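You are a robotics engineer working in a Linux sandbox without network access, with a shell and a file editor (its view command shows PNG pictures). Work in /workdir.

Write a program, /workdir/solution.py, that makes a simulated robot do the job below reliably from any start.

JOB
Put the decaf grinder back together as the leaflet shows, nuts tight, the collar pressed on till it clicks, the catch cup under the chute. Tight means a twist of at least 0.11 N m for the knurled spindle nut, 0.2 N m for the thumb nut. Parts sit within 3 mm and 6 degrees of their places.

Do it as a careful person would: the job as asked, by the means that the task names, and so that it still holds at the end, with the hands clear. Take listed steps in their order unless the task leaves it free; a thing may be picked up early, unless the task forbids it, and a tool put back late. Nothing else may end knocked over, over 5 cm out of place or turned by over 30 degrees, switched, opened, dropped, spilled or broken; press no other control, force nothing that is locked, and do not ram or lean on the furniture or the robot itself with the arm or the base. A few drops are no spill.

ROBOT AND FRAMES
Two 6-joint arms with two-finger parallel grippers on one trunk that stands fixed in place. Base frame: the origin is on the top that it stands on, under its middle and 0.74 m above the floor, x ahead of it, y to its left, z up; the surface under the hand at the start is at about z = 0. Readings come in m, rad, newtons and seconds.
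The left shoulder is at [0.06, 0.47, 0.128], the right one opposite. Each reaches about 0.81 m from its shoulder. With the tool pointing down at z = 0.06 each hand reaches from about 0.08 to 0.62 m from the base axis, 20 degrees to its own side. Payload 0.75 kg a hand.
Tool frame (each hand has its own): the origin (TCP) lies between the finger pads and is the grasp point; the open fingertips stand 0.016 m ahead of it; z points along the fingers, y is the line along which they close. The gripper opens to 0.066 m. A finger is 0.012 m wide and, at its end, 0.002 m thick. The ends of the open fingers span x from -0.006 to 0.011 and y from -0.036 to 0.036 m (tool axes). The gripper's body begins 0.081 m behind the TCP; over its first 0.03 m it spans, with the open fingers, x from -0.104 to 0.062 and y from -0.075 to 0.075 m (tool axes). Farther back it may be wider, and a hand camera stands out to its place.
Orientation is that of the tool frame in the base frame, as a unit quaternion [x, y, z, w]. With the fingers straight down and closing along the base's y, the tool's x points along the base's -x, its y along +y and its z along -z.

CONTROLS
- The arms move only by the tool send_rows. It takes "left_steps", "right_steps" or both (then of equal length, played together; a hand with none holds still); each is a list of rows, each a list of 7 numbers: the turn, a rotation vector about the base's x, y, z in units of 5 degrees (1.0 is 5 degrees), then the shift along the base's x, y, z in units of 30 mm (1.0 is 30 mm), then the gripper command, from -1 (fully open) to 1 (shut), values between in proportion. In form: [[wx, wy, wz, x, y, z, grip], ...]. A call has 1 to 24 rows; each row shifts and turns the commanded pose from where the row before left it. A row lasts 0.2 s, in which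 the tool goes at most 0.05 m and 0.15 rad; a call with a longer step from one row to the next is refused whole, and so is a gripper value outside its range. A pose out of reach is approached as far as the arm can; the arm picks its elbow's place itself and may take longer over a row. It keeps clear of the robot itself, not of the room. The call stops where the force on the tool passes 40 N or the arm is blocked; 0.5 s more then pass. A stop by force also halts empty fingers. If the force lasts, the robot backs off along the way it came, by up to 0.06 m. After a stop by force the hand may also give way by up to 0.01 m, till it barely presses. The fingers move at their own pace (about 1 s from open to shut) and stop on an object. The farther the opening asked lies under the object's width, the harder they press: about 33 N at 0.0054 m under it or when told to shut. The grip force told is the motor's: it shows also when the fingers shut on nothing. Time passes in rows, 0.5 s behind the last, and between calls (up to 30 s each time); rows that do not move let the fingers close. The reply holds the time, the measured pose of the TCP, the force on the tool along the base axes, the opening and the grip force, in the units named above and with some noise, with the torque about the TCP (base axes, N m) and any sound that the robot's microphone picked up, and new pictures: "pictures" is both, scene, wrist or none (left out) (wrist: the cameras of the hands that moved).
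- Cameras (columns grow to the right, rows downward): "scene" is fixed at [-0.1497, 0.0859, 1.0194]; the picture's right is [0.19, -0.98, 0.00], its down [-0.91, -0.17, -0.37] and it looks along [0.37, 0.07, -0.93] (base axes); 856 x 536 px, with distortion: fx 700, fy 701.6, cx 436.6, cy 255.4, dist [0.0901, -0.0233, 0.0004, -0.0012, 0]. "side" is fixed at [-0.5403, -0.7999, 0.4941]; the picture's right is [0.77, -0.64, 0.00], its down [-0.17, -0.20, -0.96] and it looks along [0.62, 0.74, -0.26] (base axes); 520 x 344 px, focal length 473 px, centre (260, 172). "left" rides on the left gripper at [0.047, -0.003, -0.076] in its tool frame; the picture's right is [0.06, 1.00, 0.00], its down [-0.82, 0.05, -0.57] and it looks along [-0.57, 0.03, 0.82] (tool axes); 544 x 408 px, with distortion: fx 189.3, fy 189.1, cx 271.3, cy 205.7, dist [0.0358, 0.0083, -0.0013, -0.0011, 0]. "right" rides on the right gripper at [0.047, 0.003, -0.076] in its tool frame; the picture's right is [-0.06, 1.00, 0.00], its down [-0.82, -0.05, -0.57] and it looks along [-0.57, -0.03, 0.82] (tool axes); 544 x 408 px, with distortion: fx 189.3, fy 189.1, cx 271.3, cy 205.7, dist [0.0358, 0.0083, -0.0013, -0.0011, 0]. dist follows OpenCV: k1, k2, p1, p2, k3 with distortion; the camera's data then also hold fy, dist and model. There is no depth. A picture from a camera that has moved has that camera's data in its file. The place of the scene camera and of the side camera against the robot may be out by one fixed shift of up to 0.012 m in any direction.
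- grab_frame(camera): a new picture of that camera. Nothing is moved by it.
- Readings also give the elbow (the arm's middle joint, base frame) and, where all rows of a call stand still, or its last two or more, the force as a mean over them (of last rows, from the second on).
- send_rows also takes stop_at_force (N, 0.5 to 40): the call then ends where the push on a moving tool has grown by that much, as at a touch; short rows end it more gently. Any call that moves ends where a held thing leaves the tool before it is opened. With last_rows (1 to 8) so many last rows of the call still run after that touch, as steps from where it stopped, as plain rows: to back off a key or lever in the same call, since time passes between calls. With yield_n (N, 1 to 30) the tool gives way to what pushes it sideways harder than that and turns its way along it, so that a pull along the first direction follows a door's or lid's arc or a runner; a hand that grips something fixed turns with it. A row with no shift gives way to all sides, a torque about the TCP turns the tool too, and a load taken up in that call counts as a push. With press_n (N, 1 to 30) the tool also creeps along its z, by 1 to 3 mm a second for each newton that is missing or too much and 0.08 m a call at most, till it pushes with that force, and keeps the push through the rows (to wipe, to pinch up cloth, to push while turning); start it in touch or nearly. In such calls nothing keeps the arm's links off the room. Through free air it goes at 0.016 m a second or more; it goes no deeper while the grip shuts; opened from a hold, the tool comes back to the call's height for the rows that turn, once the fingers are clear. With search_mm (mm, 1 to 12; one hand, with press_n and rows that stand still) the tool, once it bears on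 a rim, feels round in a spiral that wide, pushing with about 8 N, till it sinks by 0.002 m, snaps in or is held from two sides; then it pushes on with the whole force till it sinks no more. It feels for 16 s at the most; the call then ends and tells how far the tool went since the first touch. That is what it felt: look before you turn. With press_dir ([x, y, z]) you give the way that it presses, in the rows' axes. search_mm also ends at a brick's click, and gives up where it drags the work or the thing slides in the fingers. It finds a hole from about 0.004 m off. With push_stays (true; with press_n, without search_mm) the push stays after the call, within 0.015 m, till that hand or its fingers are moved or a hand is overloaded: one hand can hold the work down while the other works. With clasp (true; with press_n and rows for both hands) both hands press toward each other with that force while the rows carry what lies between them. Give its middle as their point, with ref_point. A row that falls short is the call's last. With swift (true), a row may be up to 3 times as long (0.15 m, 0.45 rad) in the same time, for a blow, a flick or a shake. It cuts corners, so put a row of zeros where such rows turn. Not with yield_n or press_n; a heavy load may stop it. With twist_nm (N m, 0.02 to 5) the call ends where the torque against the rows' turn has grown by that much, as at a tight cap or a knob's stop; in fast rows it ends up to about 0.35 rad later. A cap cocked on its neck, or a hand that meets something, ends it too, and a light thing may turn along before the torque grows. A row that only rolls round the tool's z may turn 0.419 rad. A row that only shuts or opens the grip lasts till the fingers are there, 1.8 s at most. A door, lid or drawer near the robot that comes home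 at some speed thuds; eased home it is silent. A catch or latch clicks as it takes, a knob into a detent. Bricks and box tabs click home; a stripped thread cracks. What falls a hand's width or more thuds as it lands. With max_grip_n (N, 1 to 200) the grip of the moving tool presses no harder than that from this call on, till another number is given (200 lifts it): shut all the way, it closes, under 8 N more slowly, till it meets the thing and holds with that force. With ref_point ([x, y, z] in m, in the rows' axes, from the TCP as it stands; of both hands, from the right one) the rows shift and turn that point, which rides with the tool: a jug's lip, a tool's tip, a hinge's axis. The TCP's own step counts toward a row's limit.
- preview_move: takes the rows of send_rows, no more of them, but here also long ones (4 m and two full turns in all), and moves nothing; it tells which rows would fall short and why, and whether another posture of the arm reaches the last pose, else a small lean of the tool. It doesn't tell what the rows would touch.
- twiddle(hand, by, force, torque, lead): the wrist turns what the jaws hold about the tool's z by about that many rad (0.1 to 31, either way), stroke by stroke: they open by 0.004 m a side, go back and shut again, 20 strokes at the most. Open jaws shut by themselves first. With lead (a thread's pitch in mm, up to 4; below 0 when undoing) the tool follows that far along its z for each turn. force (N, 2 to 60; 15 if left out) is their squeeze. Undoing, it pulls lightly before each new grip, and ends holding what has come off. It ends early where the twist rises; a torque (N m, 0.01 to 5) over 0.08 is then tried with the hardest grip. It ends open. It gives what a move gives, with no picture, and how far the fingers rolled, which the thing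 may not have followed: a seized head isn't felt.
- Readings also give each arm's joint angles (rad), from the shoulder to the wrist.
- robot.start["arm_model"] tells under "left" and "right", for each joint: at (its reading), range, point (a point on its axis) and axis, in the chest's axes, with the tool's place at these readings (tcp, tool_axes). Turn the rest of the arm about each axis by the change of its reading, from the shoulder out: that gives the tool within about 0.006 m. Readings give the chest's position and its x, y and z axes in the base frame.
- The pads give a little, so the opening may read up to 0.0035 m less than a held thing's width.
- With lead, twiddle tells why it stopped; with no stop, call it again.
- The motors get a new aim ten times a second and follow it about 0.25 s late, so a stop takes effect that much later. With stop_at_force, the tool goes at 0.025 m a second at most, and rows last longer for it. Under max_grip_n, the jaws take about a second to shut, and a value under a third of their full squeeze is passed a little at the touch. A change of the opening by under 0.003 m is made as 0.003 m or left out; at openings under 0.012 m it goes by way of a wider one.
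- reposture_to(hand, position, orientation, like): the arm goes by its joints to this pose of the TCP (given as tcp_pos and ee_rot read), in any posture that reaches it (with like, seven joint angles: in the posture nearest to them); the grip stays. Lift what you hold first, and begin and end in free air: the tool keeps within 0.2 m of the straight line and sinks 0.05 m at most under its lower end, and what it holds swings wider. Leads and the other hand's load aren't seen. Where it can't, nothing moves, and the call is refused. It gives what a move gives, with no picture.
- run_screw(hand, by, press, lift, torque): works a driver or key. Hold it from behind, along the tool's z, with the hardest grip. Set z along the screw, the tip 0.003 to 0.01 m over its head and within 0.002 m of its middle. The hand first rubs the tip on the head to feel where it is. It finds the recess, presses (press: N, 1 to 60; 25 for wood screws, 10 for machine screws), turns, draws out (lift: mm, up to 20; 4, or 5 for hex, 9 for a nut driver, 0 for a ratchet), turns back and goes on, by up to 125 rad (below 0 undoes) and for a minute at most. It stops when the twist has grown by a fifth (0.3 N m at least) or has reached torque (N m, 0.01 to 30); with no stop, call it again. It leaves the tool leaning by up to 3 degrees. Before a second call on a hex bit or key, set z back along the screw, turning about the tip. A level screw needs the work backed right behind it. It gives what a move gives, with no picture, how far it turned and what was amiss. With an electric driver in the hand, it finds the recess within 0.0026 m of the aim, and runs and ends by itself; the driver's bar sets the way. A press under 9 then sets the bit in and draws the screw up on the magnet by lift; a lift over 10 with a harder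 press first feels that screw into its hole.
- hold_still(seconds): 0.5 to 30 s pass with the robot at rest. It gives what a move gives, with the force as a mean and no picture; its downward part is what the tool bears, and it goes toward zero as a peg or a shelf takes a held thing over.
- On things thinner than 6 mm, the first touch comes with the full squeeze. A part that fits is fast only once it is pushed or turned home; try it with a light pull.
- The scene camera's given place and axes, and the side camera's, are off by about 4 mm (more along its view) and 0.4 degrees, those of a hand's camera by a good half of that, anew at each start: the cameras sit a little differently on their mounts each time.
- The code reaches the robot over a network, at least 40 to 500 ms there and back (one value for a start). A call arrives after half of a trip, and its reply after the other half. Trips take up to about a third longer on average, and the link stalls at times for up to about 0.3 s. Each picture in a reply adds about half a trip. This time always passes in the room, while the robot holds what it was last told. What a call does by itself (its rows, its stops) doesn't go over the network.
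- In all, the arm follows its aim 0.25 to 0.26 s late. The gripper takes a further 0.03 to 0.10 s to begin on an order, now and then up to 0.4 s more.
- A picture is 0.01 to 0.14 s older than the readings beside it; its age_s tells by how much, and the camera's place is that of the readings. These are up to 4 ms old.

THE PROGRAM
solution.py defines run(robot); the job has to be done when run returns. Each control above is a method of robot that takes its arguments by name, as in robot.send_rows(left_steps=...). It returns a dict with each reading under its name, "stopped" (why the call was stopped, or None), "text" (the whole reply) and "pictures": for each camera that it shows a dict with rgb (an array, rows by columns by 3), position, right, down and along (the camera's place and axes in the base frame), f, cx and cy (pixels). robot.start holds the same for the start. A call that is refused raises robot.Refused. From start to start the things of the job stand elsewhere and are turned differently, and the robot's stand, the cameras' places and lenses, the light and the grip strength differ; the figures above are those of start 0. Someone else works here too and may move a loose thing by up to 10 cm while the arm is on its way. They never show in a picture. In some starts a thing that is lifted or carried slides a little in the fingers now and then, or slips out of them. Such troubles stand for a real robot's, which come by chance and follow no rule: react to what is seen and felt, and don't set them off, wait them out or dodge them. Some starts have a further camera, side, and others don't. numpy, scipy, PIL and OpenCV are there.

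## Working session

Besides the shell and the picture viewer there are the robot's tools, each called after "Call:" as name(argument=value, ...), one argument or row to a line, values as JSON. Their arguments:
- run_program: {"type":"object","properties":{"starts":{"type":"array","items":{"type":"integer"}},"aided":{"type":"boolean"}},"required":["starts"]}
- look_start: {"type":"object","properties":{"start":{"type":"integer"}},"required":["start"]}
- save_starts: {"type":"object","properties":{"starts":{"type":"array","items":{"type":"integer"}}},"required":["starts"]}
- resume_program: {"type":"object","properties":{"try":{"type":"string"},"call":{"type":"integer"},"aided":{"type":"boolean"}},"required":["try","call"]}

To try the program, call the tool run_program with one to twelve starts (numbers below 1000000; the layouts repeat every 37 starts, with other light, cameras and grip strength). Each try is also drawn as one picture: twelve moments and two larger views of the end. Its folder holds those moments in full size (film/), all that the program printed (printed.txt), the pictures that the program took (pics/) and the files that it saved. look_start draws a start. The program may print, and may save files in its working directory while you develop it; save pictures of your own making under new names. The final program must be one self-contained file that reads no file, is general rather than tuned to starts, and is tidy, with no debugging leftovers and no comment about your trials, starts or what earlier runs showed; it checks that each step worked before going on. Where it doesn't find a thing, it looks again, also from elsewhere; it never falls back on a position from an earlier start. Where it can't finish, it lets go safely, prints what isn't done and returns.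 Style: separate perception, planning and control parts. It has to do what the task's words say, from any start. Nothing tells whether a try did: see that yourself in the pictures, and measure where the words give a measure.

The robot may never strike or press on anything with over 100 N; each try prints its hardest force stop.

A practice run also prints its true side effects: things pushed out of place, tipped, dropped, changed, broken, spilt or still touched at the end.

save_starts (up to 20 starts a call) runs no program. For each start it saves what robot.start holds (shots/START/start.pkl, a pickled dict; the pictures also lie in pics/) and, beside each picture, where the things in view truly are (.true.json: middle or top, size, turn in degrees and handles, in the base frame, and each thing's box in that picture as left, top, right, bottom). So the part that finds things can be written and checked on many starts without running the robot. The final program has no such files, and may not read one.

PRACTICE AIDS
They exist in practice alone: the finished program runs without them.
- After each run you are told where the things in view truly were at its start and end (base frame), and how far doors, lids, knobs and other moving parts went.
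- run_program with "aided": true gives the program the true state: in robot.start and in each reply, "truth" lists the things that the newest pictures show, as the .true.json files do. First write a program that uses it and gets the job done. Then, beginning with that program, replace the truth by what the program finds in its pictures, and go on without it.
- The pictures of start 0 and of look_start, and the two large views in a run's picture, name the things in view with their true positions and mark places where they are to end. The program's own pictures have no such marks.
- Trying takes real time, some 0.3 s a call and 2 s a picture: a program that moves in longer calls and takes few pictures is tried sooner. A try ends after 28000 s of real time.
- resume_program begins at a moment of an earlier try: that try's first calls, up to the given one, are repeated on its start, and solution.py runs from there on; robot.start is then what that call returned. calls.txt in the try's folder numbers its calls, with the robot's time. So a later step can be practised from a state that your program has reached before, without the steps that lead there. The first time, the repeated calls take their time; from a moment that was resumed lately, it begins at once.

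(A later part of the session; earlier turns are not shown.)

```bash
cd /workdir; cat src/k_plan.py
```

```text
# ======================================================================================================================
# Planning: grasps, places to hand a part over, and routes
# ======================================================================================================================

class Room:
    """The solids that one arm has to keep clear of. Its own margins may be used up where nothing else will do."""
    EASY, MARGIN = 0.015, 0.005
    # Elbow angles: a straighter arm sags and sticks too much to feel with, or to go round a nut.
    SUPPLE, STRETCHED = 1.0, 0.72

    def __init__(self, arm, solids):
        self.arm, self.fitting_costs = arm, {}
        self.normals = np.concatenate([solid.normals for solid in solids] + [[[0, 0, 1]]]).astype(np.float32)
        self.offsets = np.concatenate([solid.offsets for solid in solids] + [[0]]).astype(np.float32)
        self.firsts = np.cumsum([0] + [len(solid.offsets) for solid in solids])

    def gaps(self, joints, opening, cargo=None):
        """The gap that the arm leaves to each solid, and last to the table. Cargo is points in the tool frame."""
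        tool = self.arm.rig.tool(joints)
        centres, radii = arm_balls(self.arm.side, joints, tool, opening)
        if cargo is not None:
            centres, radii = np.r_[centres, carry(tool, cargo)], np.r_[radii, np.zeros(len(cargo))]
        beyond = self.normals @ centres.T.astype(np.float32) + self.offsets[:, None]
        return (np.maximum.reduceat(beyond, self.firsts) - radii).min(axis=1)

    def cost(self, tools, opening, margin=MARGIN):
        """How awkward these tool poses are; infinite if one of them is out of reach or not free."""
        total, least = 0.0, 0.0
        for tool in tools:
            joints = self.arm.rig.joints(tool)
            room = joint_room(joints)
            if room < 0 or (least := min(least, *(gaps := self.gaps(joints, opening)))) < -margin:
                return np.inf
            total += 2 * np.square(np.clip(1 - gaps / self.EASY, 0, 1)).sum() + 6 * max(0, 0.2 - room)
            total += 0.4 * abs(joints[3]) + 0.15 * abs(joints[5]) + 10 * max(0, self.SUPPLE - joints[2])
        return total / len(tools) + (6 - 3 * least / MM if least else 0)

    def raised(self, joints, height):
        """The same posture with the tool at least this high, drawn in and turned up as far as the reach asks."""
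        tool = self.arm.rig.tool(joints)
        if tool[2, 3] >= height:
            return joints
        inward = (SHOULDER[self.arm.side] - tool[:3, 3]) * [1, 1, 0]
        for share in np.arange(0, 0.6, 0.03):
            above = self.arm.rig.joints(pose(shift=share * inward) @ lifted(tool, height - tool[2, 3]))
            if above[2] > JOINTS_LOW[2] + 0.1:
                break
        above[5] = joints[5] + wrapped(above[5] - joints[5])
        return np.clip(above, JOINTS_LOW, JOINTS_HIGH)

    def _leg(self, start, end, opening, cargo):
        """The lowest course between two postures that has room to spare, or else the roomiest; and that room."""
        ends = [(self.arm.rig.tool(joints)[:3, 3], self.gaps(joints, opening, cargo) - 2 * MM) for joints in (start, end)]
        options = []
        for height in np.arange(0.06, 0.4, 0.03):
            stops = [start, self.raised(start, height), self.raised(end, height), end]
            course = np.concatenate([np.linspace(a, b, 2 + int(np.abs((b - a) * [1, 1, 1, .5, .5, .3]).max() / 0.04))[1:]
                                     for a, b in zip(stops, stops[1:])])
            options.append((course, min(self._spare(joints, opening, cargo, ends) for joints in course)))
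            if options[-1][1] >= 0:
                break
        return max(options, key=lambda option: option[1])

    def route(self, goal, opening, cargo=None):
        """Close-set postures that lead to a tool pose, if need be by way of a drawn-in one; else None."""
        start, end = self.arm.joints, self.arm.rig.joints(goal)
        best, best_spare = self._leg(start, end, opening, cargo)
        for share, wrist in product((0.5, 0.0, 1.0), (end, start)):
            if best_spare > -0.004:
                break
            via = backward(self.arm.side, rest_pose(self.arm.side))
            via[0], via[5] = start[0] + share * (end[0] - start[0]), wrist[5]
            courses, spares = zip(self._leg(start, via, opening, cargo), self._leg(via, end, opening, cargo))
            spare = min(*spares, self.gaps(via, opening, cargo).min() - 0.022)
            if spare > best_spare:
                best, best_spare = np.concatenate(courses), spare
        return best if best_spare > -0.012 else None

    def way_out(self, opening, cargo):
        """The pose a little higher, and maybe to one side, that leaves the arm most room."""
        def room_at(tool):
            joints = self.arm.rig.joints(tool)
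            return np.minimum(self.gaps(joints, opening, cargo), 0.04).sum() + min(0.0, joint_room(joints))

        shifts = [(0, 0, 0.03), *circle(0.03, 0.02, 8)]
        return max((pose(shift=shift) @ self.arm.tool for shift in shifts), key=room_at)

    def _spare(self, joints, opening, cargo, ends):
        """By how much a posture on a route keeps its distance, which may be less near the route's ends."""
        place = self.arm.rig.tool(joints)[:3, 3]
        wanted = np.min([gaps + 0.15 * np.linalg.norm(place - end) for end, gaps in ends], axis=0)
        return (self.gaps(joints, opening, cargo) - np.minimum(wanted, 0.022)).min()


def open_width(kind):
    return min(kind.width + 0.016, FULL_OPENING)


def release_width(kind):
    return min(kind.width + (0.006 if kind is CUP else 0.01), FULL_OPENING)


def grasp_pose(kind, place, yaw, tilt, lift=0.0):
    """The tool pose that takes a part standing at a place. A nut is taken on the axis that the wrist rolls about."""
    low = kind.tip + lift + abs(np.sin(tilt)) * (0.0067 if tilt > 0 else 0.0037)
    middle = kind.pinch_height(low)
    across = 0.0 if kind in (SPINDLE_NUT, THUMB_NUT) and not tilt else 2 * MM
    return pointing_down(carry(place, [0, 0, middle]), yaw, tilt) @ pose(shift=(-across, 0, (middle - low) / np.cos(tilt) - FINGERTIP))


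def nut_grasp(step, motor, yaw, tilt, lean):
    """The tool pose that takes a nut on its post. lean swings the whole hand toward its shoulder, whatever the yaw."""
    place = motor @ step.at(step.seat + step.LIFT)
    middle = carry(place, [0, 0, 0.7 * step.kind.height])
    ahead = heading(middle - SHOULDER["left"])
    swing = pose(lean * np.array([np.sin(ahead), -np.cos(ahead), 0]), middle) @ pose(shift=-middle)
    return swing @ grasp_pose(step.kind, place, yaw, tilt, 0.012 * lean)


def withdrawn(tool, height):
    """A tool pose drawn up by a height; a hand that leans forward is also drawn back."""
    back = -tool[:3, 2] * [1, 1, 0] * (0.8 if tool[2, 0] < 0 else 0.0)
    return pose(shift=height * (back + [0, 0, 1])) @ tool


def rise(kind):
    """How far above its grasp the hand waits to look at a part."""
    return kind.height - kind.tip + 0.03


def parking_path(place):
    return [lifted(place, HOVER), lifted(place, 4 * MM)]


def rest_pose(side):
    """Where an idle hand waits: drawn in, and high above all that stands on the bench."""
    yaw = 0.0 if side == "left" else 0.75
    return pointing_down(SHOULDER[side] * [1, 1, 0] + [0.2 * np.cos(yaw), 0.2 * np.sin(yaw), 0.27], yaw)


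def tilt_cost(tilt):
    """A hand that leans forward sees its work at a flat angle."""
    return 2 * abs(tilt) + 12 * max(0.0, tilt - 0.2) ** 2


@dataclass
class Plan:
    """How an arm takes a part, and where it sets it down first if it cannot fit it as it is taken.

    skew: the angle between the hand's yaw and that of a part that is not round as seen from above.
    turned: for a fallen part, the form in which it is set down, and that form's pose in the frame of the present one.
    """
    cost: float
    arm: object
    kind: Kind
    yaw: float
    tilt: float
    lift: float
    skew: float = 0.0
    relay: np.ndarray = None
    turned: tuple = None

    def grasp(self, place):
        return grasp_pose(self.kind, place, self.yaw, self.tilt, self.lift)

    def held(self, place):
        return inverse(self.grasp(place)) @ place @ (self.turned[1] if self.turned else np.eye(4))

    def lookout(self, place):
        return withdrawn(self.grasp(place), rise(self.kind))

    def resembles(self, other):
        return self.arm is other.arm and abs(wrapped(self.yaw - other.yaw)) < 0.4 and abs(self.tilt - other.tilt) < 0.15


def easiest_first(plans):
    return sorted((plan for plan in plans if plan.cost < np.inf), key=lambda plan: plan.cost)


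class Planner:
    YAWS = np.arange(-np.pi, np.pi, np.pi / 12)
    # Ways to hold a part: the hand's tilt, and how much higher than usual the fingers take it.
    GRIPS = list(product((0.0, -0.2, 0.2, -0.4, 0.4, -0.6, 0.6, 0.75, 0.9, 1.1), [0.0]))
    FITTING_GRIPS = {Screwing: list(product((0.0, 0.2, 0.3, 0.4), [0.0])),
                     Sliding: list(product(np.arange(-6, 12) / 10, [0.0, 0.012]))}
    TURNING_GRIPS = list(product((0.0, -0.3, 0.3, -0.55, 0.55, -0.65, 0.65, -0.75, 0.8, -0.9, 0.95), [0.0]))
    MOST_TURN = 1.85
    # Views of the motor that show how an arm differs from its readings: out, sideways, height, yaw and tilt.
    MOTOR_VIEWS = {"left": ((0.02, 0, 0.27, 0, 0), (0, 0.05, 0.22, -1.2, 0), (0.02, -0.05, 0.22, 1.2, 0),
                            (-0.08, 0, 0.22, 0, 0.35), (0.02, 0, 0.21, -2, -0.1), (-0.06, 0.06, 0.24, -0.6, -0.2)),
                   "right": ((-0.08, 0, 0.24, 0, 0), (-0.1, 0.08, 0.2, -0.8, 0), (-0.1, -0.08, 0.2, 0.8, 0.2),
                             (-0.16, 0, 0.16, 0, 0.3))}
    # Views that cover the bench: x, y and yaw.
    BENCH_VIEWS = {"left": ((0.13, 0.22, 0), (0.32, 0.36, -1.5), (0.3, 0.52, -1.5), (0.24, 0.58, 2.0)),
                   "right": ((0.42, -0.1, 0.6), (0.45, -0.24, 0.3), (0.33, -0.12, 1.5), (0.14, -0.17, 0), (0.3, -0.28, 1.5))}

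    def __init__(self, bench, arms):
        self.bench, self.arms = bench, arms

    def other(self, arm):
        return self.arms["left" if arm.side == "right" else "right"]

    def room(self, arm, without=None, other_rests=True):
        other = self.other(arm)
        tool = rest_pose(other.side) if other_rests else other.tool
        centres, radii = arm_balls(other.side, other.rig.joints(tool), tool, FULL_OPENING)
        bones = [Solid(corners(centre - radius, centre + radius)) for centre, radius in zip(centres, radii) if radius > 0.02]
        hand = Solid(corners((-0.105, -0.075, -0.15), (0.063, 0.075, FINGERTIP))).moved(tool)
        return Room(arm, [*self.bench.solids(without), *KEEP_OUT, TRUNK, *bones, hand])

    def grasps(self, room, kind, place, grips, firm=True):
        """All free grasps of a part at a place, the easiest first. A firm one takes the sweeper at its vanes' ends."""
        yaws = self.YAWS
        if kind is SWEEPER:
            yaws = heading(place[:, 0]) + (self.YAWS[::6] if firm else self.YAWS)
        elif kind is HOUSING:
            yaws = heading(place[:, 0]) + np.add.outer([0, np.pi], np.outer([-1, 1], [0.3, 0.55, 0.8, 1.05])).ravel()
        elif kind.period:
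            yaws = heading(place[:, 0]) + np.array([0, np.pi])
        plans = []
        for yaw, (tilt, lift) in product(yaws, grips):
            skew = round(wrapped(yaw - heading(place[:, 0]), kind.period or 2 * np.pi), 3)
            plan = Plan(tilt_cost(tilt) + 3 * bool(lift), room.arm, kind, yaw, tilt, lift, skew)
            plan.cost += room.cost([plan.grasp(place), plan.lookout(place)], open_width(kind))
            plans.append(replace(plan, cost=plan.cost + 4, lift=-0.7 * MM) if kind is SWEEPER and skew else plan)
        return easiest_first(plans)

    def placing(self, room, kind, held, path, turns=YAWS):
        """The cost of the easiest way to bring a held part along a path of poses, and the part's turn for it.

        A part that lies on its side is best left with its top toward the shoulder.
        """
        costs = [room.cost([place @ upright(yaw=turn) @ inverse(held) for place in path[::-1]], release_width(kind))
                 for turn in turns]
        if kind.angle > 1 and kind.period:
            costs += 1 - np.cos(heading(SHOULDER[room.arm.side] - path[-1][:3, 3]) - heading(path[-1][:, 0]) - turns)
        return min(costs), turns[np.argmin(costs)]

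    def fitting(self, room, step, held, tilt):
        """The same for the path of a step. A nut begins early in the arc of its strokes."""
        path = [self.bench.motor.pose() @ place for place in step.path()]
        if not isinstance(step, Screwing):
            turns = {HOUSING: (0, np.pi), CUP: np.arange(0, 2 * np.pi, 0.08)}.get(step.kind, self.YAWS)
            return self.placing(room, step.kind, held, path, turns)
        first, last = self.arc(room, step, tilt)
        if first - last < 0.9:
            return np.inf, 0.0
        yaws = np.linspace(first, last, 11)[:5]
        cost, turn = self.placing(room, step.kind, held, path, yaws - heading(-(path[0] @ inverse(held))[:3, 0]))
        return cost + 10 / (first - last) - 1.8, turn

    def _direct(self, room, step, place):
        """Plans by which one arm takes a part from a place and fits it."""
        known, plans = room.fitting_costs, self.grasps(room, step.kind, place, self.FITTING_GRIPS.get(type(step), self.GRIPS))
        for plan in plans:
            key = (plan.tilt, plan.lift, plan.yaw if step.kind is HOUSING else None)
            if key not in known:
                known[key] = self.fitting(room, step, plan.held(place), plan.tilt)[0]
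            plan.cost += known[key] + (8 if plan.tilt and isinstance(step, Screwing) else 0.5 * tilt_cost(plan.tilt))
        return easiest_first(plans)

    def _relays(self, rooms, fitters, step, thing):
        """Plans by which an arm moves a part to a free place from where one of the fitters can go on."""
        kind, place, plans = step.kind, thing.spot.pose(), []
        for room in rooms:
            grasps = self.grasps(room, kind, place, self.GRIPS, firm=False)[:40]
            firsts = list({plan.tilt: plan for plan in grasps[::-1]}.values())[::-1][:3]
            for spot in self._free_places(room, kind)[:12] if grasps else []:
                spot = spot @ upright(yaw=thing.spot.value[2])
                costs = [self.placing(room, kind, plan.held(place), [lifted(spot, HOVER), spot])[0] for plan in firsts]
                if min(costs) == np.inf or not (onward := [plan for fitter in fitters for plan in self._direct(fitter, step, spot)]):
                    continue
                rest = dict(zip([plan.tilt for plan in firsts], np.array(costs) + min(plan.cost for plan in onward)))
                plans += [replace(plan, cost=plan.cost + rest.get(plan.tilt, np.inf) + 1, relay=spot) for plan in grasps]
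                if min(rest.values()) < min(cost for fitter in fitters for cost in fitter.fitting_costs.values()) + 3:
                    break
        return plans

    def _turns(self, plan):
        """The ways in which a grasp can turn a fallen part toward upright, or else merely move it."""
        form, plans = plan.kind, [replace(plan, cost=plan.cost + 18)]
        for sense, short in product((1, -1), (0.0, 0.1, 0.2, 0.3)):
            turn, facing = min(form.angle, self.MOST_TURN) - short, plan.skew + np.arccos(sense)
            if abs(plan.tilt + sense * turn) < 1.15 and (form.period is None or np.cos(facing) > 0.9):
                turned = fallen(form.part, round(form.angle - turn, 3))
                change = upright(yaw=facing) @ form.inner @ inverse(turned.inner)
                plans.append(replace(plan, cost=plan.cost + 25 * short, turned=(turned, change)))
        return plans

    def _rightings(self, room, thing):
        """Plans by which an arm stands a fallen part up, or brings it nearer to that."""
        place, spots = thing.spot.pose(), self._free_places(room, thing.kind)[:3]
        plans, known = [], {}
        for plan in [plan for grasp in self.grasps(room, thing.kind, place, self.TURNING_GRIPS) for plan in self._turns(grasp)]:
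            form, held = plan.turned[0] if plan.turned else plan.kind, plan.held(place)
            key = (form, plan.tilt, round(held[0, 2], 2))
            if key not in known:
                known[key] = min(((self.placing(room, form, held, parking_path(spot))[0], spot) for spot in spots),
                                 key=lambda option: option[0], default=(np.inf, None))
            plans.append(replace(plan, cost=plan.cost + known[key][0], relay=known[key][1]))
        return plans

    def _free_places(self, room, kind):
        """Bare places on the table, first those that are roomy and in easy reach of this arm and the left one."""
        points = np.array(list(product(np.arange(0.08, 0.5, 0.015), np.arange(-0.2, 0.5, 0.015), [0.005])))
        gaps = np.maximum.reduceat(room.normals @ points.T + room.offsets[:, None], room.firsts)[:-1].min(axis=0)
        gaps -= np.hypot(*kind.corners[:, :2].T).max()
        reaches = np.array([np.linalg.norm((points - SHOULDER[side])[:, :2], axis=1) for side in (room.arm.side, "left")])
        strain = (np.maximum(reaches - 0.47, 0) + np.maximum(0.3 - reaches, 0)).sum(axis=0) - np.minimum(gaps, 0.06)
        places = []
        for point in points[[k for k in np.argsort(strain) if gaps[k] > 0.018]]:
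            if all(gap(point, other) > 0.04 for other in places):
                places.append(point)
        return [upright(*point[:2]) for point in places]

    def arc(self, room, step, tilt, lean=0.0):
        """The first and last yaw of the longest clockwise stroke that a hand can give a nut."""
        motor = self.bench.motor.pose()
        ahead = heading(carry(motor, [*step.place, 0]) - SHOULDER[room.arm.side])
        runs = [[]]
        for yaw in ahead + np.arange(2.7, -2.71, -0.1):
            tool = nut_grasp(step, motor, yaw, tilt, lean)
            free = room.cost([tool, lifted(tool, step.start - step.seat)], release_width(step.kind), 0.0) < np.inf
            if free and room.arm.rig.joints(tool)[2] > room.STRETCHED:
                runs[-1].append(yaw)
            else:
                runs.append([])
        longest = max(runs, key=len) or [ahead]
        return longest[0], longest[-1]

    def lean(self, arm, step):
        """The least lean with which an arm reaches a nut on its post without being stretched."""
        for lean in np.arange(0, 0.25, 0.01):
            if arm.rig.joints(nut_grasp(step, self.bench.motor.pose(), 0.0, 0.0, lean))[2] > Room.STRETCHED + 0.08:
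                break
        return lean

    def _lookout(self, room, place, yaw, tilt):
        """A free tool pose at a place, or drawn in from it as far as needed; else None."""
        inward = (SHOULDER[room.arm.side] - place) * [1, 1, 0]
        for share in np.arange(0, 0.6, 0.03):
            tool = pointing_down(place + share * inward, yaw, tilt)
            if room.cost([tool], FULL_OPENING) < 1.2 and room.gaps(room.arm.rig.joints(tool), FULL_OPENING).min() > 0.03:
                return tool
        return None

    def tour(self, arm, number):
        """Poses from which a hand sees the motor, if its place is known, and the bench. They differ with the number."""
        wishes = [((x, y, 0.24), yaw, 0.0) for x, y, yaw in self.BENCH_VIEWS[arm.side]]
        if self.bench.motor is not None:
            centre = carry(self.bench.motor.pose(), [0, 0.015, 0])
            ahead = heading(centre - SHOULDER[arm.side])
            wishes = [(carry(upright(*centre[:2], yaw=ahead), view[:3]), ahead + view[3], view[4])
                      for view in self.MOTOR_VIEWS[arm.side]] + wishes
        room, change = self.room(arm), np.sin(2.4 * number)
        tools = [self._lookout(room, np.add(place, [0.04 * change, 0, 0]), yaw + 0.3 * change, tilt) for place, yaw, tilt in wishes]
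        return [tool for tool in tools if tool is not None]

    def peeks(self, thing):
        """Up to three poses of one arm from which it sees a part from near by, and from different sides."""
        part = thing.kind.part
        top, options, peeks = carry(thing.spot.pose(), [0, 0, max(part.height, part.radius)]), [], []
        for arm in self.arms.values():
            room = self.room(arm)
            for height, yaw, tilt in product((0.065, 0.1), self.YAWS[::2], (-0.4, 0.0, 0.3, 0.7)):
                tool = pointing_down(top, yaw, tilt) @ upright(x=0.02, z=-height)
                options.append((room.cost([tool], FULL_OPENING, 0.0) + 3 * abs(tilt - 0.3) + 20 * height, yaw, arm, tool))
        for cost, yaw, arm, tool in sorted(options, key=lambda option: option[0]):
            if cost < np.inf and all(arm is other and abs(wrapped(yaw - side)) > 1.5 for side, other, _ in peeks):
                peeks.append((yaw, arm, tool))
        return [peek[1:] for peek in peeks[:3]]

    def parking(self, arm, kind, held, wished=None):
        """The pose on the table, as wished or else at a free place, to which an arm can bring its part; else None."""
        room, options = self.room(arm), []
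        cargo = carry(held, kind.corners)
        for place in ([] if wished is None else [wished]) + self._free_places(room, kind)[:20]:
            cost, turn = self.placing(room, kind, held, parking_path(place))
            end = place @ upright(yaw=turn)
            if cost < np.inf and room.route(lifted(end, HOVER) @ inverse(held), kind.width, cargo) is not None:
                options.append((cost, end))
                if place is wished or cost < 4:
                    return end
        return min(options, key=lambda option: option[0], default=(np.inf, None))[1]

    def plans(self, step, thing):
        """All ways to get a part to its place, the easiest first."""
        rooms = [self.room(self.arms[side], thing) for side in SIDES]
        if thing.kind is not step.kind:
            return easiest_first(plan for room in rooms for plan in self._rightings(room, thing))
        fitters = rooms if isinstance(step, Sliding) else rooms[:1]
        plans = [plan for room in fitters for plan in self._direct(room, step, thing.spot.pose())]
        if min((plan.cost for plan in plans), default=np.inf) > 5:
            plans += self._relays(rooms, fitters, step, thing)
        return easiest_first(plans)
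```

```bash
cd /workdir; cat src/m_arm.py
```

```text
# ======================================================================================================================
# Control: one arm
# ======================================================================================================================

class Lag:
    """A Kalman filter for how far an aim must lead each joint: a sag, plus play in the way that it turns.

    Both have a fixed part, and a part that grows with the lever of the hand's weight about that joint.
    """
    FIRST = np.array([[0, 0, 2.8, 0], [9, 75, 8, 22], [0, 0, 6, 0], [0, 0, 2.5, 0], [-1, 0, 4, 0], [0, 0, 2.8, 0]]) * 1e-3
    SPREAD = np.array([[2, 0, 1, 0], [8, 20, 3, 8], [8, 30, 2, 5], [2, 30, 1, 0], [4, 30, 1, 5], [2, 0, 1, 0]]) * 1e-3
    JOINT_SCATTER, TOOL_SCATTER = 0.001, np.array([0.002] * 3 + [0.0005] * 3)

    def __init__(self, side):
        self.side = side
        self.state, self.doubt = self.FIRST.flatten(), np.diag(self.SPREAD.flatten() ** 2)

    def _terms(self, joints, way):
        tool, twists = joint_twists(self.side, joints)
        levers = tool[2, :3] @ (twists[3:] + np.cross(twists[:3].T, [0, 0, -HAND / 2]).T)
        return block_diag(*np.c_[np.ones(6), levers, way, way * np.abs(levers)])

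    def lead(self, joints, way):
        return self._terms(joints, way) @ self.state

    def learn(self, joints, way, lead, known, travel):
        """Takes in the lead of the joints that are known to have turned, after a move of some length."""
        drift = self.SPREAD * [0, 0, min(0.03 + 0.4 * travel, 0.3), 0]
        drift[:, 0] = 0.0007 + min(0.01 * travel, 0.003)
        self.doubt += np.diag(drift.flatten() ** 2)
        terms = self._terms(joints, way)[known]
        scatter = (np.linalg.pinv(joint_twists(self.side, joints)[1]) * self.TOOL_SCATTER)[known]
        variance = terms @ self.doubt @ terms.T + scatter @ scatter.T + self.JOINT_SCATTER ** 2 * np.eye(len(terms))
        gain = self.doubt @ terms.T @ np.linalg.inv(variance)
        self.state += gain @ (lead[known] - terms @ self.state)
        self.doubt -= gain @ terms @ self.doubt


class Arm:
    """Moves one arm to true poses. Its joints stick, so each command leads its joint in the way that it is to turn."""
    ROW_SHIFT, ROW_TURN = 0.04, 0.125
    LEVERS = np.array([0.04, 0.04, 0.02, 1.0, 1.0, 0.5])
    STIFFNESS = np.array([280.0, 280.0, 280.0, 60.0, 60.0, 25.0])
    TURNING_BACK = np.array([0.0, 0.9, 0.4, 0.0, 0.0, 0.0]) * MM

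    def __init__(self, robot, side):
        self.robot, self.side, self.rig, self.lag = robot, side, ArmRig(side), Lag(side)
        self.heard = ""
        self._read(robot.start)
        self.aim, self.way, self.anchored = self.joints.copy(), np.zeros(6), False
        self.grip = -1.0
        self.camera_offset = self.reading[:3, 3] - self._tool_in(robot.start["pictures"][side])[:3, 3]

    def _read(self, reply):
        self.reply = reply
        self.reading = pose(Rotation.from_quat(reply[self.side + "_ee_rot"]).as_rotvec(), reply[self.side + "_tcp_pos"])
        self.joints = np.delete(reply[self.side + "_joint angles"], 2)
        tool, twists = joint_twists(self.side, self.joints)
        self.joints += np.linalg.pinv(twists[3:]) @ twist_between(tool, self.reading)[3:]
        self.opening = reply[self.side + "_opening"]
        self.force = np.array(reply[self.side + "_wrist_force"])
        self.twist = -self.reading[:3, 2] @ reply[self.side + "_wrist_torque"]
        self.heard += reply.get("heard") or ""

    def _tool_in(self, picture):
        return given_pose(picture) @ inverse(camera_mount(self.side))

    @property
    def tool(self):
        return self.rig.tool(self.joints)

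    def view(self):
        picture = self.robot.grab_frame(camera=self.side)["pictures"][self.side]
        self.joints = backward(self.side, pose(shift=self.camera_offset) @ self._tool_in(picture))
        view = View(picture, self.rig, self.joints)
        view.screens = [(FINGER_SOLID, inverse(self.rig.mount()) @ frame) for frame in finger_poses(self.opening)]
        return view

    def _rows(self, aims, most_turn=0.148, most_shift=0.049):
        rows, last = [], forward(self.side, self.aim)
        for aim in aims:
            now = forward(self.side, aim)
            turn, shift = turn_of(now[:3, :3] @ last[:3, :3].T), now[:3, 3] - last[:3, 3]
            count = 1 + int(max(np.linalg.norm(turn) / most_turn, np.linalg.norm(shift) / most_shift))
            rows += [[*map(float, np.r_[turn / np.radians(5), shift / 0.03] / count), float(self.grip)]] * count
            last = now
        return rows

    def send(self, aims, most_turn=0.148, **options):
        """Sends joint aims, one to a row. Tells whether the robot stopped short."""
        rows = self._rows(aims, most_turn)
        for first in range(0, len(rows), 24):
            self._read(self.robot.send_rows(**{self.side + "_steps": rows[first:first + 24]}, pictures="none", **options))
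            if self.reply["stopped"] or "out of reach" in self.reply["text"]:
                slipped = "left the tool" in (self.reply["stopped"] or "")
                self.anchor()
                if slipped:
                    raise Slipped(f"a part has slipped out of the {self.side} hand")
                return True
        self.aim = np.array(aims[-1])
        return False

    def anchor(self):
        """Rows only shift the robot's aim; this sets it outright, to where it holds the arm as it stands."""
        self.way = np.zeros(6)
        self.aim = self.joints + self.lag.lead(self.joints, self.way)
        tool = forward(self.side, self.aim)
        try:
            self._read(self.robot.reposture_to(hand=self.side, position=tool[:3, 3].tolist(),
                                               orientation=Rotation.from_matrix(tool[:3, :3]).as_quat().tolist(),
                                               like=self.reply[self.side + "_joint angles"]))
            self.anchored = True
        except self.robot.Refused:
            self.anchored = False

    def can_reach(self, course):
        """Whether the robot would let the arm go through these joint readings."""
        stops = np.array(course)[np.unique(np.linspace(0, len(course) - 1, 12).astype(int))]
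        reply = self.robot.preview_move(**{self.side + "_steps": self._rows(stops, np.inf, np.inf)})
        return "every row is in reach" in reply["text"]

    def follow(self, course, learn=True, **options):
        """Goes through joint readings, one to a row. With learn, the arm must end in free air."""
        start, rest, run = self.joints, self.joints, np.zeros(6)
        aims, aim = [], self.aim
        for joints in course:
            turning = np.abs(joints - rest) > np.where((joints - rest) * self.way < 0, 8e-4, 1e-6)
            way = np.where(turning, np.sign(joints - rest), self.way)
            if not aims and (way != self.way).any():
                aims.append(np.where(way != self.way, rest + self.lag.lead(rest, way), aim))
            run = np.where(way == self.way, run, 0) + np.abs(joints - rest) * turning
            self.way, rest = way, np.where(turning, joints, rest)
            aim = np.where(turning, joints + self.lag.lead(joints, way), aim)
            aims.append(aim)
        stopped = self.send(aims, **options)
        if learn and self.anchored and not stopped:
            self.lag.learn(self.joints, self.way, self.aim - self.joints, run > 8e-4, np.abs(self.joints - start).max())
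        return stopped

    def travel(self, course, pace=1.0, **options):
        """Goes through close-set joint readings at a share of full speed, easing in and out."""
        course = np.array([self.joints, *course])
        tools = [forward(self.side, joints) for joints in course]
        steps = np.array([twist_between(*pair) for pair in zip(tools, tools[1:])])
        lengths = np.maximum(np.linalg.norm(steps[:, :3], axis=1) / self.ROW_TURN, np.linalg.norm(steps[:, 3:], axis=1) / self.ROW_SHIFT)
        marks = np.r_[0, np.cumsum(lengths / pace + 1e-9)]
        stations = [marks[-1]]
        while (stride := min(1, 0.12 + 0.8 * (marks[-1] - stations[-1]), 0.4 + 0.4 * stations[-1])) < stations[-1]:
            stations.append(stations[-1] - stride)
        return self.follow(np.array([np.interp(stations[::-1], marks, column) for column in course.T]).T, **options)

    def glide(self, tool, pace=0.5, **options):
        """Goes straight to a true pose."""
        start = self.tool
        twist = twist_between(start, tool)
        return self.travel([self.rig.joints(start @ twisted(share * twist)) for share in np.linspace(0, 1, 11)[1:]], pace, **options)

    def miss(self, tool):
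        return np.linalg.norm(twist_between(self.tool, tool) * self.LEVERS)

    def step(self, tool, **options):
        """A short move to a true pose. The sticky joints turn back only where the others cannot make up for them."""
        twists = joint_twists(self.side, self.joints + self.rig.value[:6])[1] * self.LEVERS[:, None]
        miss = twist_between(self.tool, tool) * self.LEVERS

        def cost(change):
            return np.linalg.norm(miss - twists @ change) + self.TURNING_BACK @ (change * self.way < 0)

        choices = [twists * [1, shoulder, elbow, 1, 1, 1] for shoulder, elbow in product((0, 1), repeat=2)]
        change = min((np.linalg.solve(used.T @ used + 0.012 ** 2 * np.eye(6), used.T @ miss) for used in choices), key=cost)
        shares = np.linspace(0, 1, 3 + int(np.linalg.norm(miss) / 0.003))[1:]
        return self.follow([self.joints + change * share for share in shares], **options)

    def sink_to(self, tool, tolerance=0.0006, slack=0.0015, tries=9):
        """Comes down to a true pose in ever shorter steps, which trim the rest. It may end too low by slack."""
        for _ in range(tries):
            above = self.tool[2, 3] - tool[2, 3]
            if -slack < above < 0.6 * slack and self.miss(lifted(tool, above)) < tolerance:
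                break
            self.step(lifted(tool, 0.3 * above if above > 0.003 else above if -slack < above < 0 else 0.0))
        return self.miss(tool)

    def feel(self, shift, stride=0.002, give=0.003):
        """Shifts the aim in short steps, till the tool stays behind by give. Tells whether it went the whole way.

        Nothing is trimmed on the way, so that what the tool meets can guide it.
        """
        start, joints, length = self.tool, self.joints, np.linalg.norm(shift)
        change = self.rig.joints(pose(shift=shift) @ start) - joints
        moving = (change * self.way > 0) | (np.abs(change) > 0.003)
        rest = self.aim - self.lag.lead(joints, self.way)
        self.way, lags = np.where(moving, np.sign(change), self.way), [0.0]
        for share in np.linspace(0, 1, 1 + int(np.ceil(length / stride - 0.01)))[1:]:
            change = moving * (self.rig.joints(pose(shift=share * shift) @ start) - joints)
            stopped = self.send([rest + change + self.lag.lead(joints + change, self.way)])
            lags.append(share * length - (self.tool - start)[:3, 3] @ shift / length)
            if stopped or lags[-1] > give and lags[-2] > give - 0.9 * stride:
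                return False
        return True

    def push(self, force, rest):
        """Loads the joints, from an aim at which they rest, so that the tool pushes with a force and no torque."""
        tool, twists = joint_twists(self.side, self.joints)
        return self.send([rest + twists[3:].T @ tool[:3, :3].T @ force / self.STIFFNESS])

    def is_held_down(self):
        """Pulls up lightly, and tells whether the tool stays."""
        self.anchor()
        height = self.tool[2, 3]
        self.send([self.aim] * 12, press_n=2.5, press_dir=[0.0, 0.0, 1.0])
        stays = self.tool[2, 3] < height + 0.003
        self.anchor()
        return stays

    def roll(self, angle, fast=False, **options):
        """Turns the last joint alone."""
        self.way[5] = np.sign(angle)
        angles = np.linspace(0, angle, 2 + int(abs(angle) / (0.4 if fast else 0.145)))[1:]
        return self.send(self.aim + np.outer(angles, np.eye(6)[5]), 0.41, **options)

    def open_to(self, opening):
        self.grip = float(np.clip(1 - 2 * opening / FULL_OPENING, -1, 1))
        self.send([self.aim])


class NutRunner:
    """Runs a nut down its post with one hand, stroke by stroke, and tightens it.

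    arc: the yaws between which the hand, with this lean, is free to roll clockwise.
    locate: a function that measures the motor's pose, given the height of the nut.
    """

    def __init__(self, arm, step, lean, arc, locate):
        self.arm, self.step, self.lean, self.arc, self.locate = arm, step, lean, arc, locate
        self.motor = None
        self.turned, self.needed = 0.0, 2 * np.pi * (step.start - step.seat) / step.PITCH
        self.idle_twists = [0.05]

    @property
    def yaw(self):
        return np.mean(self.arc) + wrapped(heading(-self.arm.tool[:3, 0]) - np.mean(self.arc))

    @property
    def idle(self):
        """The twist that the joint's own friction shows."""
        return np.clip(np.median(self.idle_twists), 0.04, 0.14)

    def swing(self, angle, fast=False, **options):
        """Turns the hand by its last joint alone if that points at the nut, else by all joints about the post."""
        arm, post = self.arm, self.motor @ self.step.at(0)
        tool, yaw = arm.tool, self.yaw
        upright_over_post = np.hypot(*tool[:2, 2]) < 0.05 and gap(tool[:3, 3], post[:3, 3]) < 0.0022
        if upright_over_post or self.lean and self.turned:
            stopped = arm.roll(angle, fast, **options)
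        else:
            angles = np.linspace(0, angle, 2 + int(abs(angle) / arm.ROW_TURN))[1:]
            course = [arm.rig.joints(post @ upright(yaw=each) @ inverse(post) @ tool) for each in angles]
            stopped = arm.follow(course, learn=False, **options)
        if arm.grip == 1:
            self.turned += yaw - self.yaw
        return stopped

    def engage(self, motor, last_yaw):
        """Gives the nut its first stroke, as it was brought. Tells whether the thread has taken it."""
        self.motor, self.turned = motor, 0.0
        self.swing(-((self.yaw - last_yaw) % (2 * np.pi)), twist_nm=0.15)
        return self.arm.is_held_down()

    def _grasp(self, yaw):
        return nut_grasp(self.step, self.motor, yaw, 0.0, self.lean)

    def regrip(self, look):
        """Opens, turns back, and takes the nut anew. Where the hand is far off, it comes down afresh from above."""
        arm, step = self.arm, self.step
        tolerance, slack = (0.0018, 0.003) if self.lean else (0.0009, 0.0018)
        for tries in range(4):
            arm.open_to(release_width(step.kind))
            afresh = tries or np.linalg.norm(twist_between(arm.tool, self._grasp(self.yaw))[:2]) > 0.07
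            if afresh:
                arm.glide(lifted(self._grasp(self.yaw), 0.02), pace=0.3)
            self.swing(self.arc[0] - self.yaw, fast=True)
            if look or afresh:
                self.motor = self.locate(max(step.seat, step.start - step.PITCH * self.turned / (2 * np.pi)))
            if arm.sink_to(self._grasp(self.arc[0]), tolerance, slack, tries=7 if afresh else 5) < 0.004:
                arm.open_to(0.0)
            if abs(arm.opening - step.kind.width) < 0.004:
                return
        raise Stuck(f"the fingers do not find the {step.kind.name} on its post")

    def stroke(self):
        """Turns the nut as far as the hand can, fast while its seat is far. Tells whether it met resistance."""
        free = min(self.yaw - self.arc[1], self.needed - 2.5 - self.turned)
        stopped = free > 0.3 and self.swing(-free, fast=True, twist_nm=0.15)
        if not stopped and self.yaw > self.arc[1] + 0.3:
            stopped = self.swing(self.arc[1] - self.yaw, twist_nm=0.1)
        if stopped or self.turned > self.needed - 4 and self.arm.twist > self.idle + 0.2:
            return True
        self.idle_twists.append(self.arm.twist)
        return False

    def wring(self, wanted):
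        """Turns on by little steps, till the twist is as wanted or the fingers slide. Returns the highest twist."""
        arm = self.arm
        start, twists = arm.tool[:3, 3], [0.0]
        while len(twists) < 16 and self.yaw > self.arc[1] and gap(arm.tool[:3, 3], start) < 0.002 and twists[-1] < wanted:
            if self.swing(-0.05):
                break
            twists.append(arm.twist - self.idle)
        self.last = twists
        return max(twists)

    def run(self):
        """Ends with the nut tight and still in the fingers."""
        step, firm_tries, look = self.step, 0, True
        for count in range(40):
            self.regrip(look or count % 3 == 0)
            before, twist = self.turned, 0.0
            try:
                look = self.stroke()
                if look and (self.turned > self.needed - 4 or self.turned < before + 0.6):
                    twist = self.wring(step.twist + 0.1)
            except Slipped:
                look = True
            firm_tries += twist > step.twist + 0.04
            if twist > step.twist + 0.1 and not self.lean or firm_tries == 2:
                return
            if self.turned > self.needed + 15:
                break
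        raise Stuck(f"the {step.kind.name} does not get tight")
```

```bash
cd /workdir; cat src/p_job.py src/z_run.py
```

```text
# ======================================================================================================================
# Control: both arms at the bench
# ======================================================================================================================

@dataclass
class Load:
    """A part in a hand, with its pose in the tool frame as it was taken and as it was last seen."""
    arm: Arm
    kind: Kind
    tilt: float
    taken: np.ndarray
    held: np.ndarray
    slid: bool = False

    @property
    def place(self):
        return self.arm.tool @ self.held

    def tool_for(self, place):
        return place @ inverse(self.held)

    def points(self):
        return carry(self.held, self.kind.corners)


class Hands:
    """Looks round the bench, takes parts up and sets them down. One arm works while the other rests."""

    def __init__(self, robot):
        self.robot = robot
        self.arms = {side: Arm(robot, side) for side in SIDES}
        self.bench = Bench()
        self.planner = Planner(self.bench, self.arms)
        self.scene_rig = FixedRig()
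        self.tours, self.close_views = 0, []
        self.load, self.failed = None, []

    def move(self, arm, tool):
        """Takes an arm along a free route to a pose."""
        cargo = self.load.points() if self.load and self.load.arm is arm else None
        for _ in range(3):
            if not arm.anchored:
                arm.anchor()
            opening = max(arm.opening, (1 - arm.grip) * FULL_OPENING / 2)
            room = self.planner.room(arm, other_rests=False)
            course = room.route(tool, opening, cargo)
            if course is not None and not arm.travel(course):
                return
            arm.glide(room.way_out(opening, cargo))
        raise Mishap(f"the {arm.side} arm finds no free route")

    def rest(self, arm):
        if np.linalg.norm(arm.tool[:3, 3] - rest_pose(arm.side)[:3, 3]) > 0.04:
            self.move(arm, rest_pose(arm.side))

    def go(self, arm, tool):
        self.rest(self.planner.other(arm))
        self.move(arm, tool)

    def rise_and_rest(self):
        for arm in self.arms.values():
            arm.anchor()
            if arm.tool[2, 3] < 0.22:
                arm.glide(lifted(arm.tool, 0.26 - arm.tool[2, 3]), pace=1.0)
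        for side in SIDES[::-1]:
            self.rest(self.arms[side])

    def find_motor(self):
        """Finds the motor with a hand's camera. The scene camera may show where to look."""
        picture = self.robot.grab_frame(camera="scene")["pictures"]["scene"]
        scene = View(picture, self.scene_rig, given_pose(picture))
        self.bench.find_motor(scene)
        for number, arm in product(range(2), self.arms.values()):
            arm.grip = -1.0
            for tool in self.planner.tour(arm, number):
                self.go(arm, tool)
                if self.bench.find_motor(arm.view()):
                    self.bench.sight_motor(scene)
                    return
        if self.bench.motor is None:
            raise Stuck("the grinder's motor is not to be found")

    def tour(self, side):
        """Takes a hand's camera over the bench. Returns its views, and whether they show the motor in its place."""
        arm, views, sightings = self.arms[side], [], 0
        arm.grip = -1.0
        for tool in self.planner.tour(arm, self.tours):
            self.go(arm, tool)
            views.append(arm.view())
            if self.tours == 0 and len(views) < 3:
                self.bench.sight_fingers(views[-1], arm.opening)
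            sightings += self.bench.sight_motor(views[-1]) is not None
        return views, sightings > 1

    def look_round(self):
        """Finds out where the hands truly are, and where the parts stand."""
        in_place = self.tours > 0
        if in_place:
            self.bench.motor_touched()
            left_views, in_place = self.tour("left")
        if not in_place:
            self.find_motor()
            left_views, in_place = self.tour("left")
        right_views, seen_from_right = self.tour("right")
        if not in_place or not (seen_from_right or self.tours):
            raise Mishap("the hands' cameras do not find the motor")
        views, self.close_views = self.close_views + left_views + right_views, []
        self.tours += 1
        wanted = [step.kind for step in STEPS if step not in self.bench.fitted]
        for part, leads in self.bench.take_stock(views, wanted).items():
            missing = wanted.count(part)
            while leads and missing:
                missing -= self.examine(Thing(part, leads.pop(0)))

    def examine(self, thing):
        """Looks from several sides for a part that is thought to lie somewhere. Tells whether it does."""
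        views = []
        for arm, tool in self.planner.peeks(thing):
            arm.grip = -1.0
            self.go(arm, tool)
            views.append(arm.view())
        return self.bench.identify(views, thing)

    def sight(self, arm, thing):
        view = arm.view()
        if not self.bench.sight_thing(view, thing):
            self.close_views = [view]
            raise Mishap(f"the {thing.kind.name} is not where it was seen")

    def choose(self, step, thing):
        """The easiest plan for a part that the robot agrees to, and if possible none that has failed before.

        Where there is none, a close look may show that there is room after all.
        """
        plans = self.planner.plans(step, thing)
        plans.sort(key=lambda plan: plan.cost + 5 * sum(map(plan.resembles, self.failed)))
        refused = []
        for plan in plans:
            arm = plan.arm
            if len(refused) > 30 or (arm, plan.yaw, plan.tilt, plan.lift) in refused:
                continue
            refused.append((arm, plan.yaw, plan.tilt, plan.lift))
            self.rest(self.planner.other(arm))
            arm.grip = 1 - 2 * open_width(plan.kind) / FULL_OPENING
            course = self.planner.room(arm).route(plan.lookout(thing.spot.pose()), max(arm.opening, open_width(plan.kind)))
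            if course is not None and arm.can_reach([*course, arm.rig.joints(plan.grasp(thing.spot.pose()))]):
                return plan
        if thing.measured or not (peeks := self.planner.peeks(thing)):
            raise Mishap(f"no hand can get at the {thing.kind.name}")
        self.go(*peeks[0])
        self.sight(peeks[0][0], thing)
        return self.choose(step, thing)

    def approach(self, step, thing):
        """Brings a hand over a part and measures it there. Returns the plan for taking it."""
        kind = thing.kind
        for _ in range(3):
            plan = self.choose(step, thing)
            arm, before = plan.arm, thing.spot.value.copy()
            self.go(arm, plan.lookout(thing.spot.pose()))
            self.sight(arm, thing)
            turn = wrapped(thing.spot.value[2] - before[2], kind.period) if kind.period else 0.0
            plan.yaw += turn
            cost = self.planner.room(arm, thing).cost([plan.grasp(thing.spot.pose())], open_width(kind))
            if abs(turn) < 0.15 and cost < plan.cost + 6:
                return plan
        raise Mishap(f"there is no room to take the {kind.name}")

    def close_on(self, plan, thing):
        """Comes down round a part, with a last look on the way, and shuts the fingers. Tells whether they hold it."""
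        arm, kind = plan.arm, thing.kind
        arm.glide(withdrawn(plan.grasp(thing.spot.pose()), rise(kind) - 0.02))
        self.sight(arm, thing)
        if kind.period:
            plan.yaw += wrapped(thing.spot.value[2] + plan.skew - plan.yaw, kind.period)
        grasp, tolerance = plan.grasp(thing.spot.pose()), 0.0008 if kind.radius < 0.02 else 0.0014
        arm.sink_to(withdrawn(grasp, rise(kind) - 0.026), tolerance=0.0015, slack=0.003)
        if kind.height - kind.tip > 0.015:
            arm.glide(withdrawn(grasp, 0.006), pace=0.3)
        if arm.sink_to(grasp, tolerance, slack=1.3 * tolerance) < 2.5 * tolerance:
            arm.open_to(0.0)
        if -0.005 < arm.opening - kind.width < 0.003:
            return True
        arm.open_to(open_width(kind))
        arm.glide(withdrawn(arm.tool, rise(kind)))
        return False

    def pick(self, plan, thing):
        arm, kind = plan.arm, thing.kind
        if not any(self.close_on(plan, thing) for _ in range(3)):
            self.failed.append(plan)
            raise Mishap(f"the fingers did not get hold of the {kind.name}")
        held = inverse(arm.tool) @ thing.spot.pose()
        held = pose((held[1, 2] / held[2, 2], 0, 0)) @ held
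        held[1, 3] = 0.0
        if plan.turned:
            kind, held = plan.turned[0], held @ plan.turned[1]
        self.bench.things.remove(thing)
        self.load = Load(arm, kind, plan.tilt, held, held)
        arm.glide(withdrawn(lifted(arm.tool, 0.008), 0.022))
        self.check_hold()

    def check_hold(self):
        if self.load.arm.opening < self.load.kind.width - 0.008:
            raise Slipped(f"the {self.load.kind.name} has slipped out of the fingers")

    def look_at_load(self, proof=GOOD_FIT):
        """Measures how the part lies in the fingers. Returns the view."""
        load = self.load
        self.check_hold()
        view = load.arm.view()
        load.held, moved = self.bench.sight_load(view, load.kind, load.taken, proof)
        change = twist_between(load.taken, load.held)
        load.slid = moved and (np.hypot(*change[:2]) > 0.08 or np.linalg.norm(change[3:]) > 0.005)
        view.screens += [(solid, inverse(load.arm.rig.mount()) @ load.held) for solid in load.kind.solids]
        return view

    def let_go(self, arm, kind, height):
        """Opens the fingers, and draws the hand back till they are this far above where they were."""
        arm.anchor()
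        if self.load:
            self.check_hold()
        arm.open_to(release_width(kind))
        self.load = None
        arm.glide(arm.tool @ upright(z=height / min(arm.tool[2, 2], -0.7)))

    def set_down(self, wished=None):
        """Stands the part on the table, at the wished place if that is free, else at another."""
        load, arm, kind = self.load, self.load.arm, self.load.kind
        self.rest(self.planner.other(arm))
        place = self.planner.parking(arm, kind, load.held, wished)
        if place is None:
            raise Stuck(f"there is no place to set the {kind.name} down")
        self.go(arm, load.tool_for(lifted(place, HOVER)))
        self.look_at_load()
        clear = 0.012 if load.slid else 0.005
        arm.sink_to(load.tool_for(lifted(place, clear)), tolerance=0.002, slack=0.002)
        arm.feel((clear + 0.012) * DOWN, give=0.002)
        standing = Thing(kind, Spot(*load.place[:2, 3], heading(load.place[:, 0])))
        self.let_go(arm, kind, rise(kind))
        self.bench.things.append(standing)

    def fetch(self, step):
        """Gets the step's part into the hand that is to fit it."""
        for _ in range(5):
            things = [thing for thing in self.bench.things if thing.kind.part is step.kind]
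            if not things:
                self.bench.lost.setdefault(step.kind)
                raise Mishap(f"the {step.kind.name} is not to be seen")
            thing = min(things, key=lambda thing: thing.kind.angle + gap(thing.spot.value, SHOULDER["left"]))
            plan = self.approach(step, thing)
            self.pick(plan, thing)
            if plan.relay is None:
                return
            self.set_down(plan.relay)
            if plan.kind is not step.kind and not self.examine(self.bench.things.pop()):
                raise Mishap(f"the {step.kind.name} is not where it was set down")
        raise Mishap(f"the {step.kind.name} cannot be brought into reach")


# ======================================================================================================================
# The job
# ======================================================================================================================

class Job(Hands):
    """Goes through the leaflet's steps."""
    NUDGES = [*circle(1.1 * MM, count=6)[[0, 3, 1, 4, 2, 5], :2], *circle(2.2 * MM, count=8)[[0, 4, 2, 6, 1, 5, 3, 7], :2]]
    TRIES = 9
    nudges = None

    def motor_near(self, view, step):
        """The motor's upright pose, such that the step's place is where this view has it."""
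        self.bench.motor_touched()
        seen = self.bench.sight_motor(view)
        if seen is None:
            return self.bench.motor.pose()
        entry = step.at(step.entry)
        return upright(*carry(seen, entry[:3, 3]), heading(seen[:, 0])) @ inverse(entry)

    def take_aim(self, step):
        """Measures the part in the fingers and the motor in one picture. Returns the motor's pose."""
        view = self.look_at_load()
        if self.load.slid:
            raise Mishap(f"the {step.kind.name} has slid in the fingers")
        return self.motor_near(view, step)

    def present(self, step):
        """Holds the part over its place. Returns the turn about its own axis with which it is to go there."""
        load = self.load
        cost, yaw = self.planner.fitting(self.planner.room(load.arm), step, load.held, load.tilt)
        if cost == np.inf:
            raise Mishap(f"the {step.kind.name} cannot be fitted as it is held")
        self.go(load.arm, load.tool_for(self.bench.motor.pose() @ step.path()[0] @ upright(yaw=yaw)))
        return upright(yaw=yaw)

    def lower(self, step, goal):
        """Lets the part down from its entry till it rests. Tells whether its foot has come to the height goal."""
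        load, arm = self.load, self.load.arm

        def down_to(height):
            return (load.place[2, 3] - height) * DOWN

        free = arm.feel(down_to(max(step.entry - 0.008, goal - 0.006)))
        if free and step.entry - goal > 0.02:
            arm.glide(pose(shift=down_to(goal + 0.006)) @ arm.tool, pace=0.25, learn=False)
        if free:
            arm.feel(down_to(goal - 0.008))
        self.look_at_load(SURE_FIT)
        if load.slid and (load.place[2, 2] < np.cos(0.1) or load.place[2, 3] > goal + 0.003):
            raise Mishap(f"the {step.kind.name} has slid in the fingers")
        return load.place[2, 3] < goal + min(0.0045, 0.0018 + 0.17 * (step.entry - goal))

    def insert(self, step, turn, goal, takes=None):
        """Puts the part down to the height goal, and tries beside its place where it meets a rim.

        takes: a further test of each try, as a function of the motor's pose.
        """
        load, arm = self.load, self.load.arm
        motor = self.take_aim(step)
        for number, nudge in enumerate([(0, 0), (0, 0), *islice(self.nudges, 6)]):
            def tool_at(height):
                return load.tool_for(motor @ upright(*nudge) @ step.at(height) @ turn)

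            arm.glide(tool_at(step.entry + 0.009), pace=0.3)
            if number < 2 or number % 3 == 0:
                motor = self.take_aim(step)
            arm.sink_to(tool_at(step.entry + 0.003))
            if self.lower(step, goal) and (takes is None or takes(motor)):
                return
            arm.glide(lifted(arm.tool, max(0.002, step.entry + 0.007 - load.place[2, 3])), pace=0.25)
        raise Mishap(f"the {step.kind.name} does not go into its place")

    def screw(self, step, turn):
        arm = self.load.arm
        room, lean = self.planner.room(arm), self.planner.lean(arm, step)

        def locate(height):
            self.bench.shape.cover(step, height)
            return self.motor_near(arm.view(), step)

        def takes(motor):
            engaged.append(runner.engage(motor, last_yaw))
            if engaged == [False, False]:
                self.load.kind = fallen(step.kind, np.pi)
                raise Mishap(f"the thread does not take the {step.kind.name} this way up")
            return engaged[-1]

        runner = NutRunner(arm, step, lean, self.planner.arc(room, step, 0.0, lean), locate)
        last_yaw, engaged = self.planner.arc(room, step, self.load.tilt)[1], []
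        self.insert(step, turn, step.start, takes)
        self.load = None
        runner.run()

    def press(self, step, turn):
        """Sets the part on, and presses it ever harder till it clicks."""
        arm = self.load.arm
        arm.heard = ""
        self.insert(step, turn, step.seat + 0.003)
        arm.anchor()
        rest = arm.joints + arm.lag.lead(arm.joints, np.array([0, 1, 1, 0, 0, 0]))
        for force in np.arange(6, 40, 3):
            if "snap" in arm.heard or "click" in arm.heard:
                return
            if arm.push(force * DOWN, rest):
                break
        if not arm.is_held_down():
            raise Mishap(f"the {step.kind.name} has not clicked")

    def slide(self, step, turn):
        """Slides the part in just above its floor, trims its place by eye, and lets it down."""
        load, arm = self.load, self.load.arm
        *_, outside, inside = (place @ turn for place in step.path())
        motor = self.take_aim(step)
        arm.glide(load.tool_for(motor @ lifted(outside, 0.02)), pace=0.4)
        motor = self.take_aim(step)
        arm.sink_to(load.tool_for(motor @ outside), slack=0.001)
        motor = self.take_aim(step)
        arm.glide(load.tool_for(motor @ upright(y=-0.005) @ inside), pace=0.2, learn=False)
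        for _ in range(5):
            arm.step(load.tool_for(motor @ inside), learn=False)
            motor = self.take_aim(step)
            if gap(load.place[:3, 3], (motor @ inside)[:3, 3]) < 0.0012:
                break
        arm.feel((load.place[2, 3] - step.seat + 0.004) * DOWN, stride=0.001, give=0.0015)
        if gap(load.place[:3, 3], (motor @ inside)[:3, 3]) > 0.0025:
            raise Mishap(f"the {step.kind.name} does not go into its place")

    def back_out(self, step):
        """Takes the part back to where it hovered."""
        load, hover = self.load, self.bench.motor.pose() @ step.path()[0]
        shift = hover[:3, 3] - load.place[:3, 3]
        if isinstance(step, Sliding):
            load.arm.glide(pose(shift=shift * [1, 1, 0]) @ lifted(load.arm.tool, 0.001), pace=0.25)
        load.arm.glide(lifted(load.arm.tool, max(0.002, shift[2])), pace=0.3)

    def put_in_place(self, step):
        arm, turn = self.load.arm, self.present(step)
        try:
            if isinstance(step, Sliding):
                self.slide(step, turn)
            elif isinstance(step, Screwing):
                self.screw(step, turn)
            elif isinstance(step, Clicking):
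                self.press(step, turn)
            else:
                self.insert(step, turn, step.seat)
        except Mishap:
            if self.load:
                self.back_out(step)
            raise
        self.let_go(arm, step.kind, step.kind.height - step.kind.tip + 0.012)
        self.bench.add_fitted(step)

    def recover(self, mishap):
        """Empties the hands after a mishap. Tells whether the bench is still as it is known."""
        load = self.load
        if load is None:
            return False
        with suppress(Slipped):
            if not isinstance(mishap, Slipped):
                self.set_down()
                if load.kind.period is None or load.kind is load.kind.part:
                    return True
        self.bench.lost[load.kind.part], self.load = load.place[:2, 3], None
        return False

    def fit(self, step):
        known, self.nudges, self.failed = self.tours > 0, cycle(self.NUDGES), []
        for _ in range(self.TRIES):
            try:
                if not known:
                    self.look_round()
                self.fetch(step)
                self.put_in_place(step)
                return
            except Mishap as mishap:
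                print(f"Trying again: {mishap}.")
                known = self.recover(mishap)
        raise Stuck(f"the {step.kind.name} could not be fitted")

    def clear_away(self):
        """Sets down what is still held, and takes both hands away from the work."""
        if self.load:
            self.recover(None)
        for arm in self.arms.values():
            if arm.grip == 1:
                arm.open_to(min(arm.opening + 0.01, FULL_OPENING))
            self.rest(arm)

    def do(self):
        self.rise_and_rest()
        for step in STEPS:
            self.fit(step)


def run(robot):
    job = Job(robot)
    for part in (job.do, job.clear_away):
        try:
            part()
        except (Stuck, Mishap, robot.Refused) as trouble:
            print(f"Stopped: {trouble}.")
    left = [step.kind.name for step in STEPS if step not in job.bench.fitted]
    print(f"Not fitted: {', '.join(left)}." if left else "The grinder is back together.")
```

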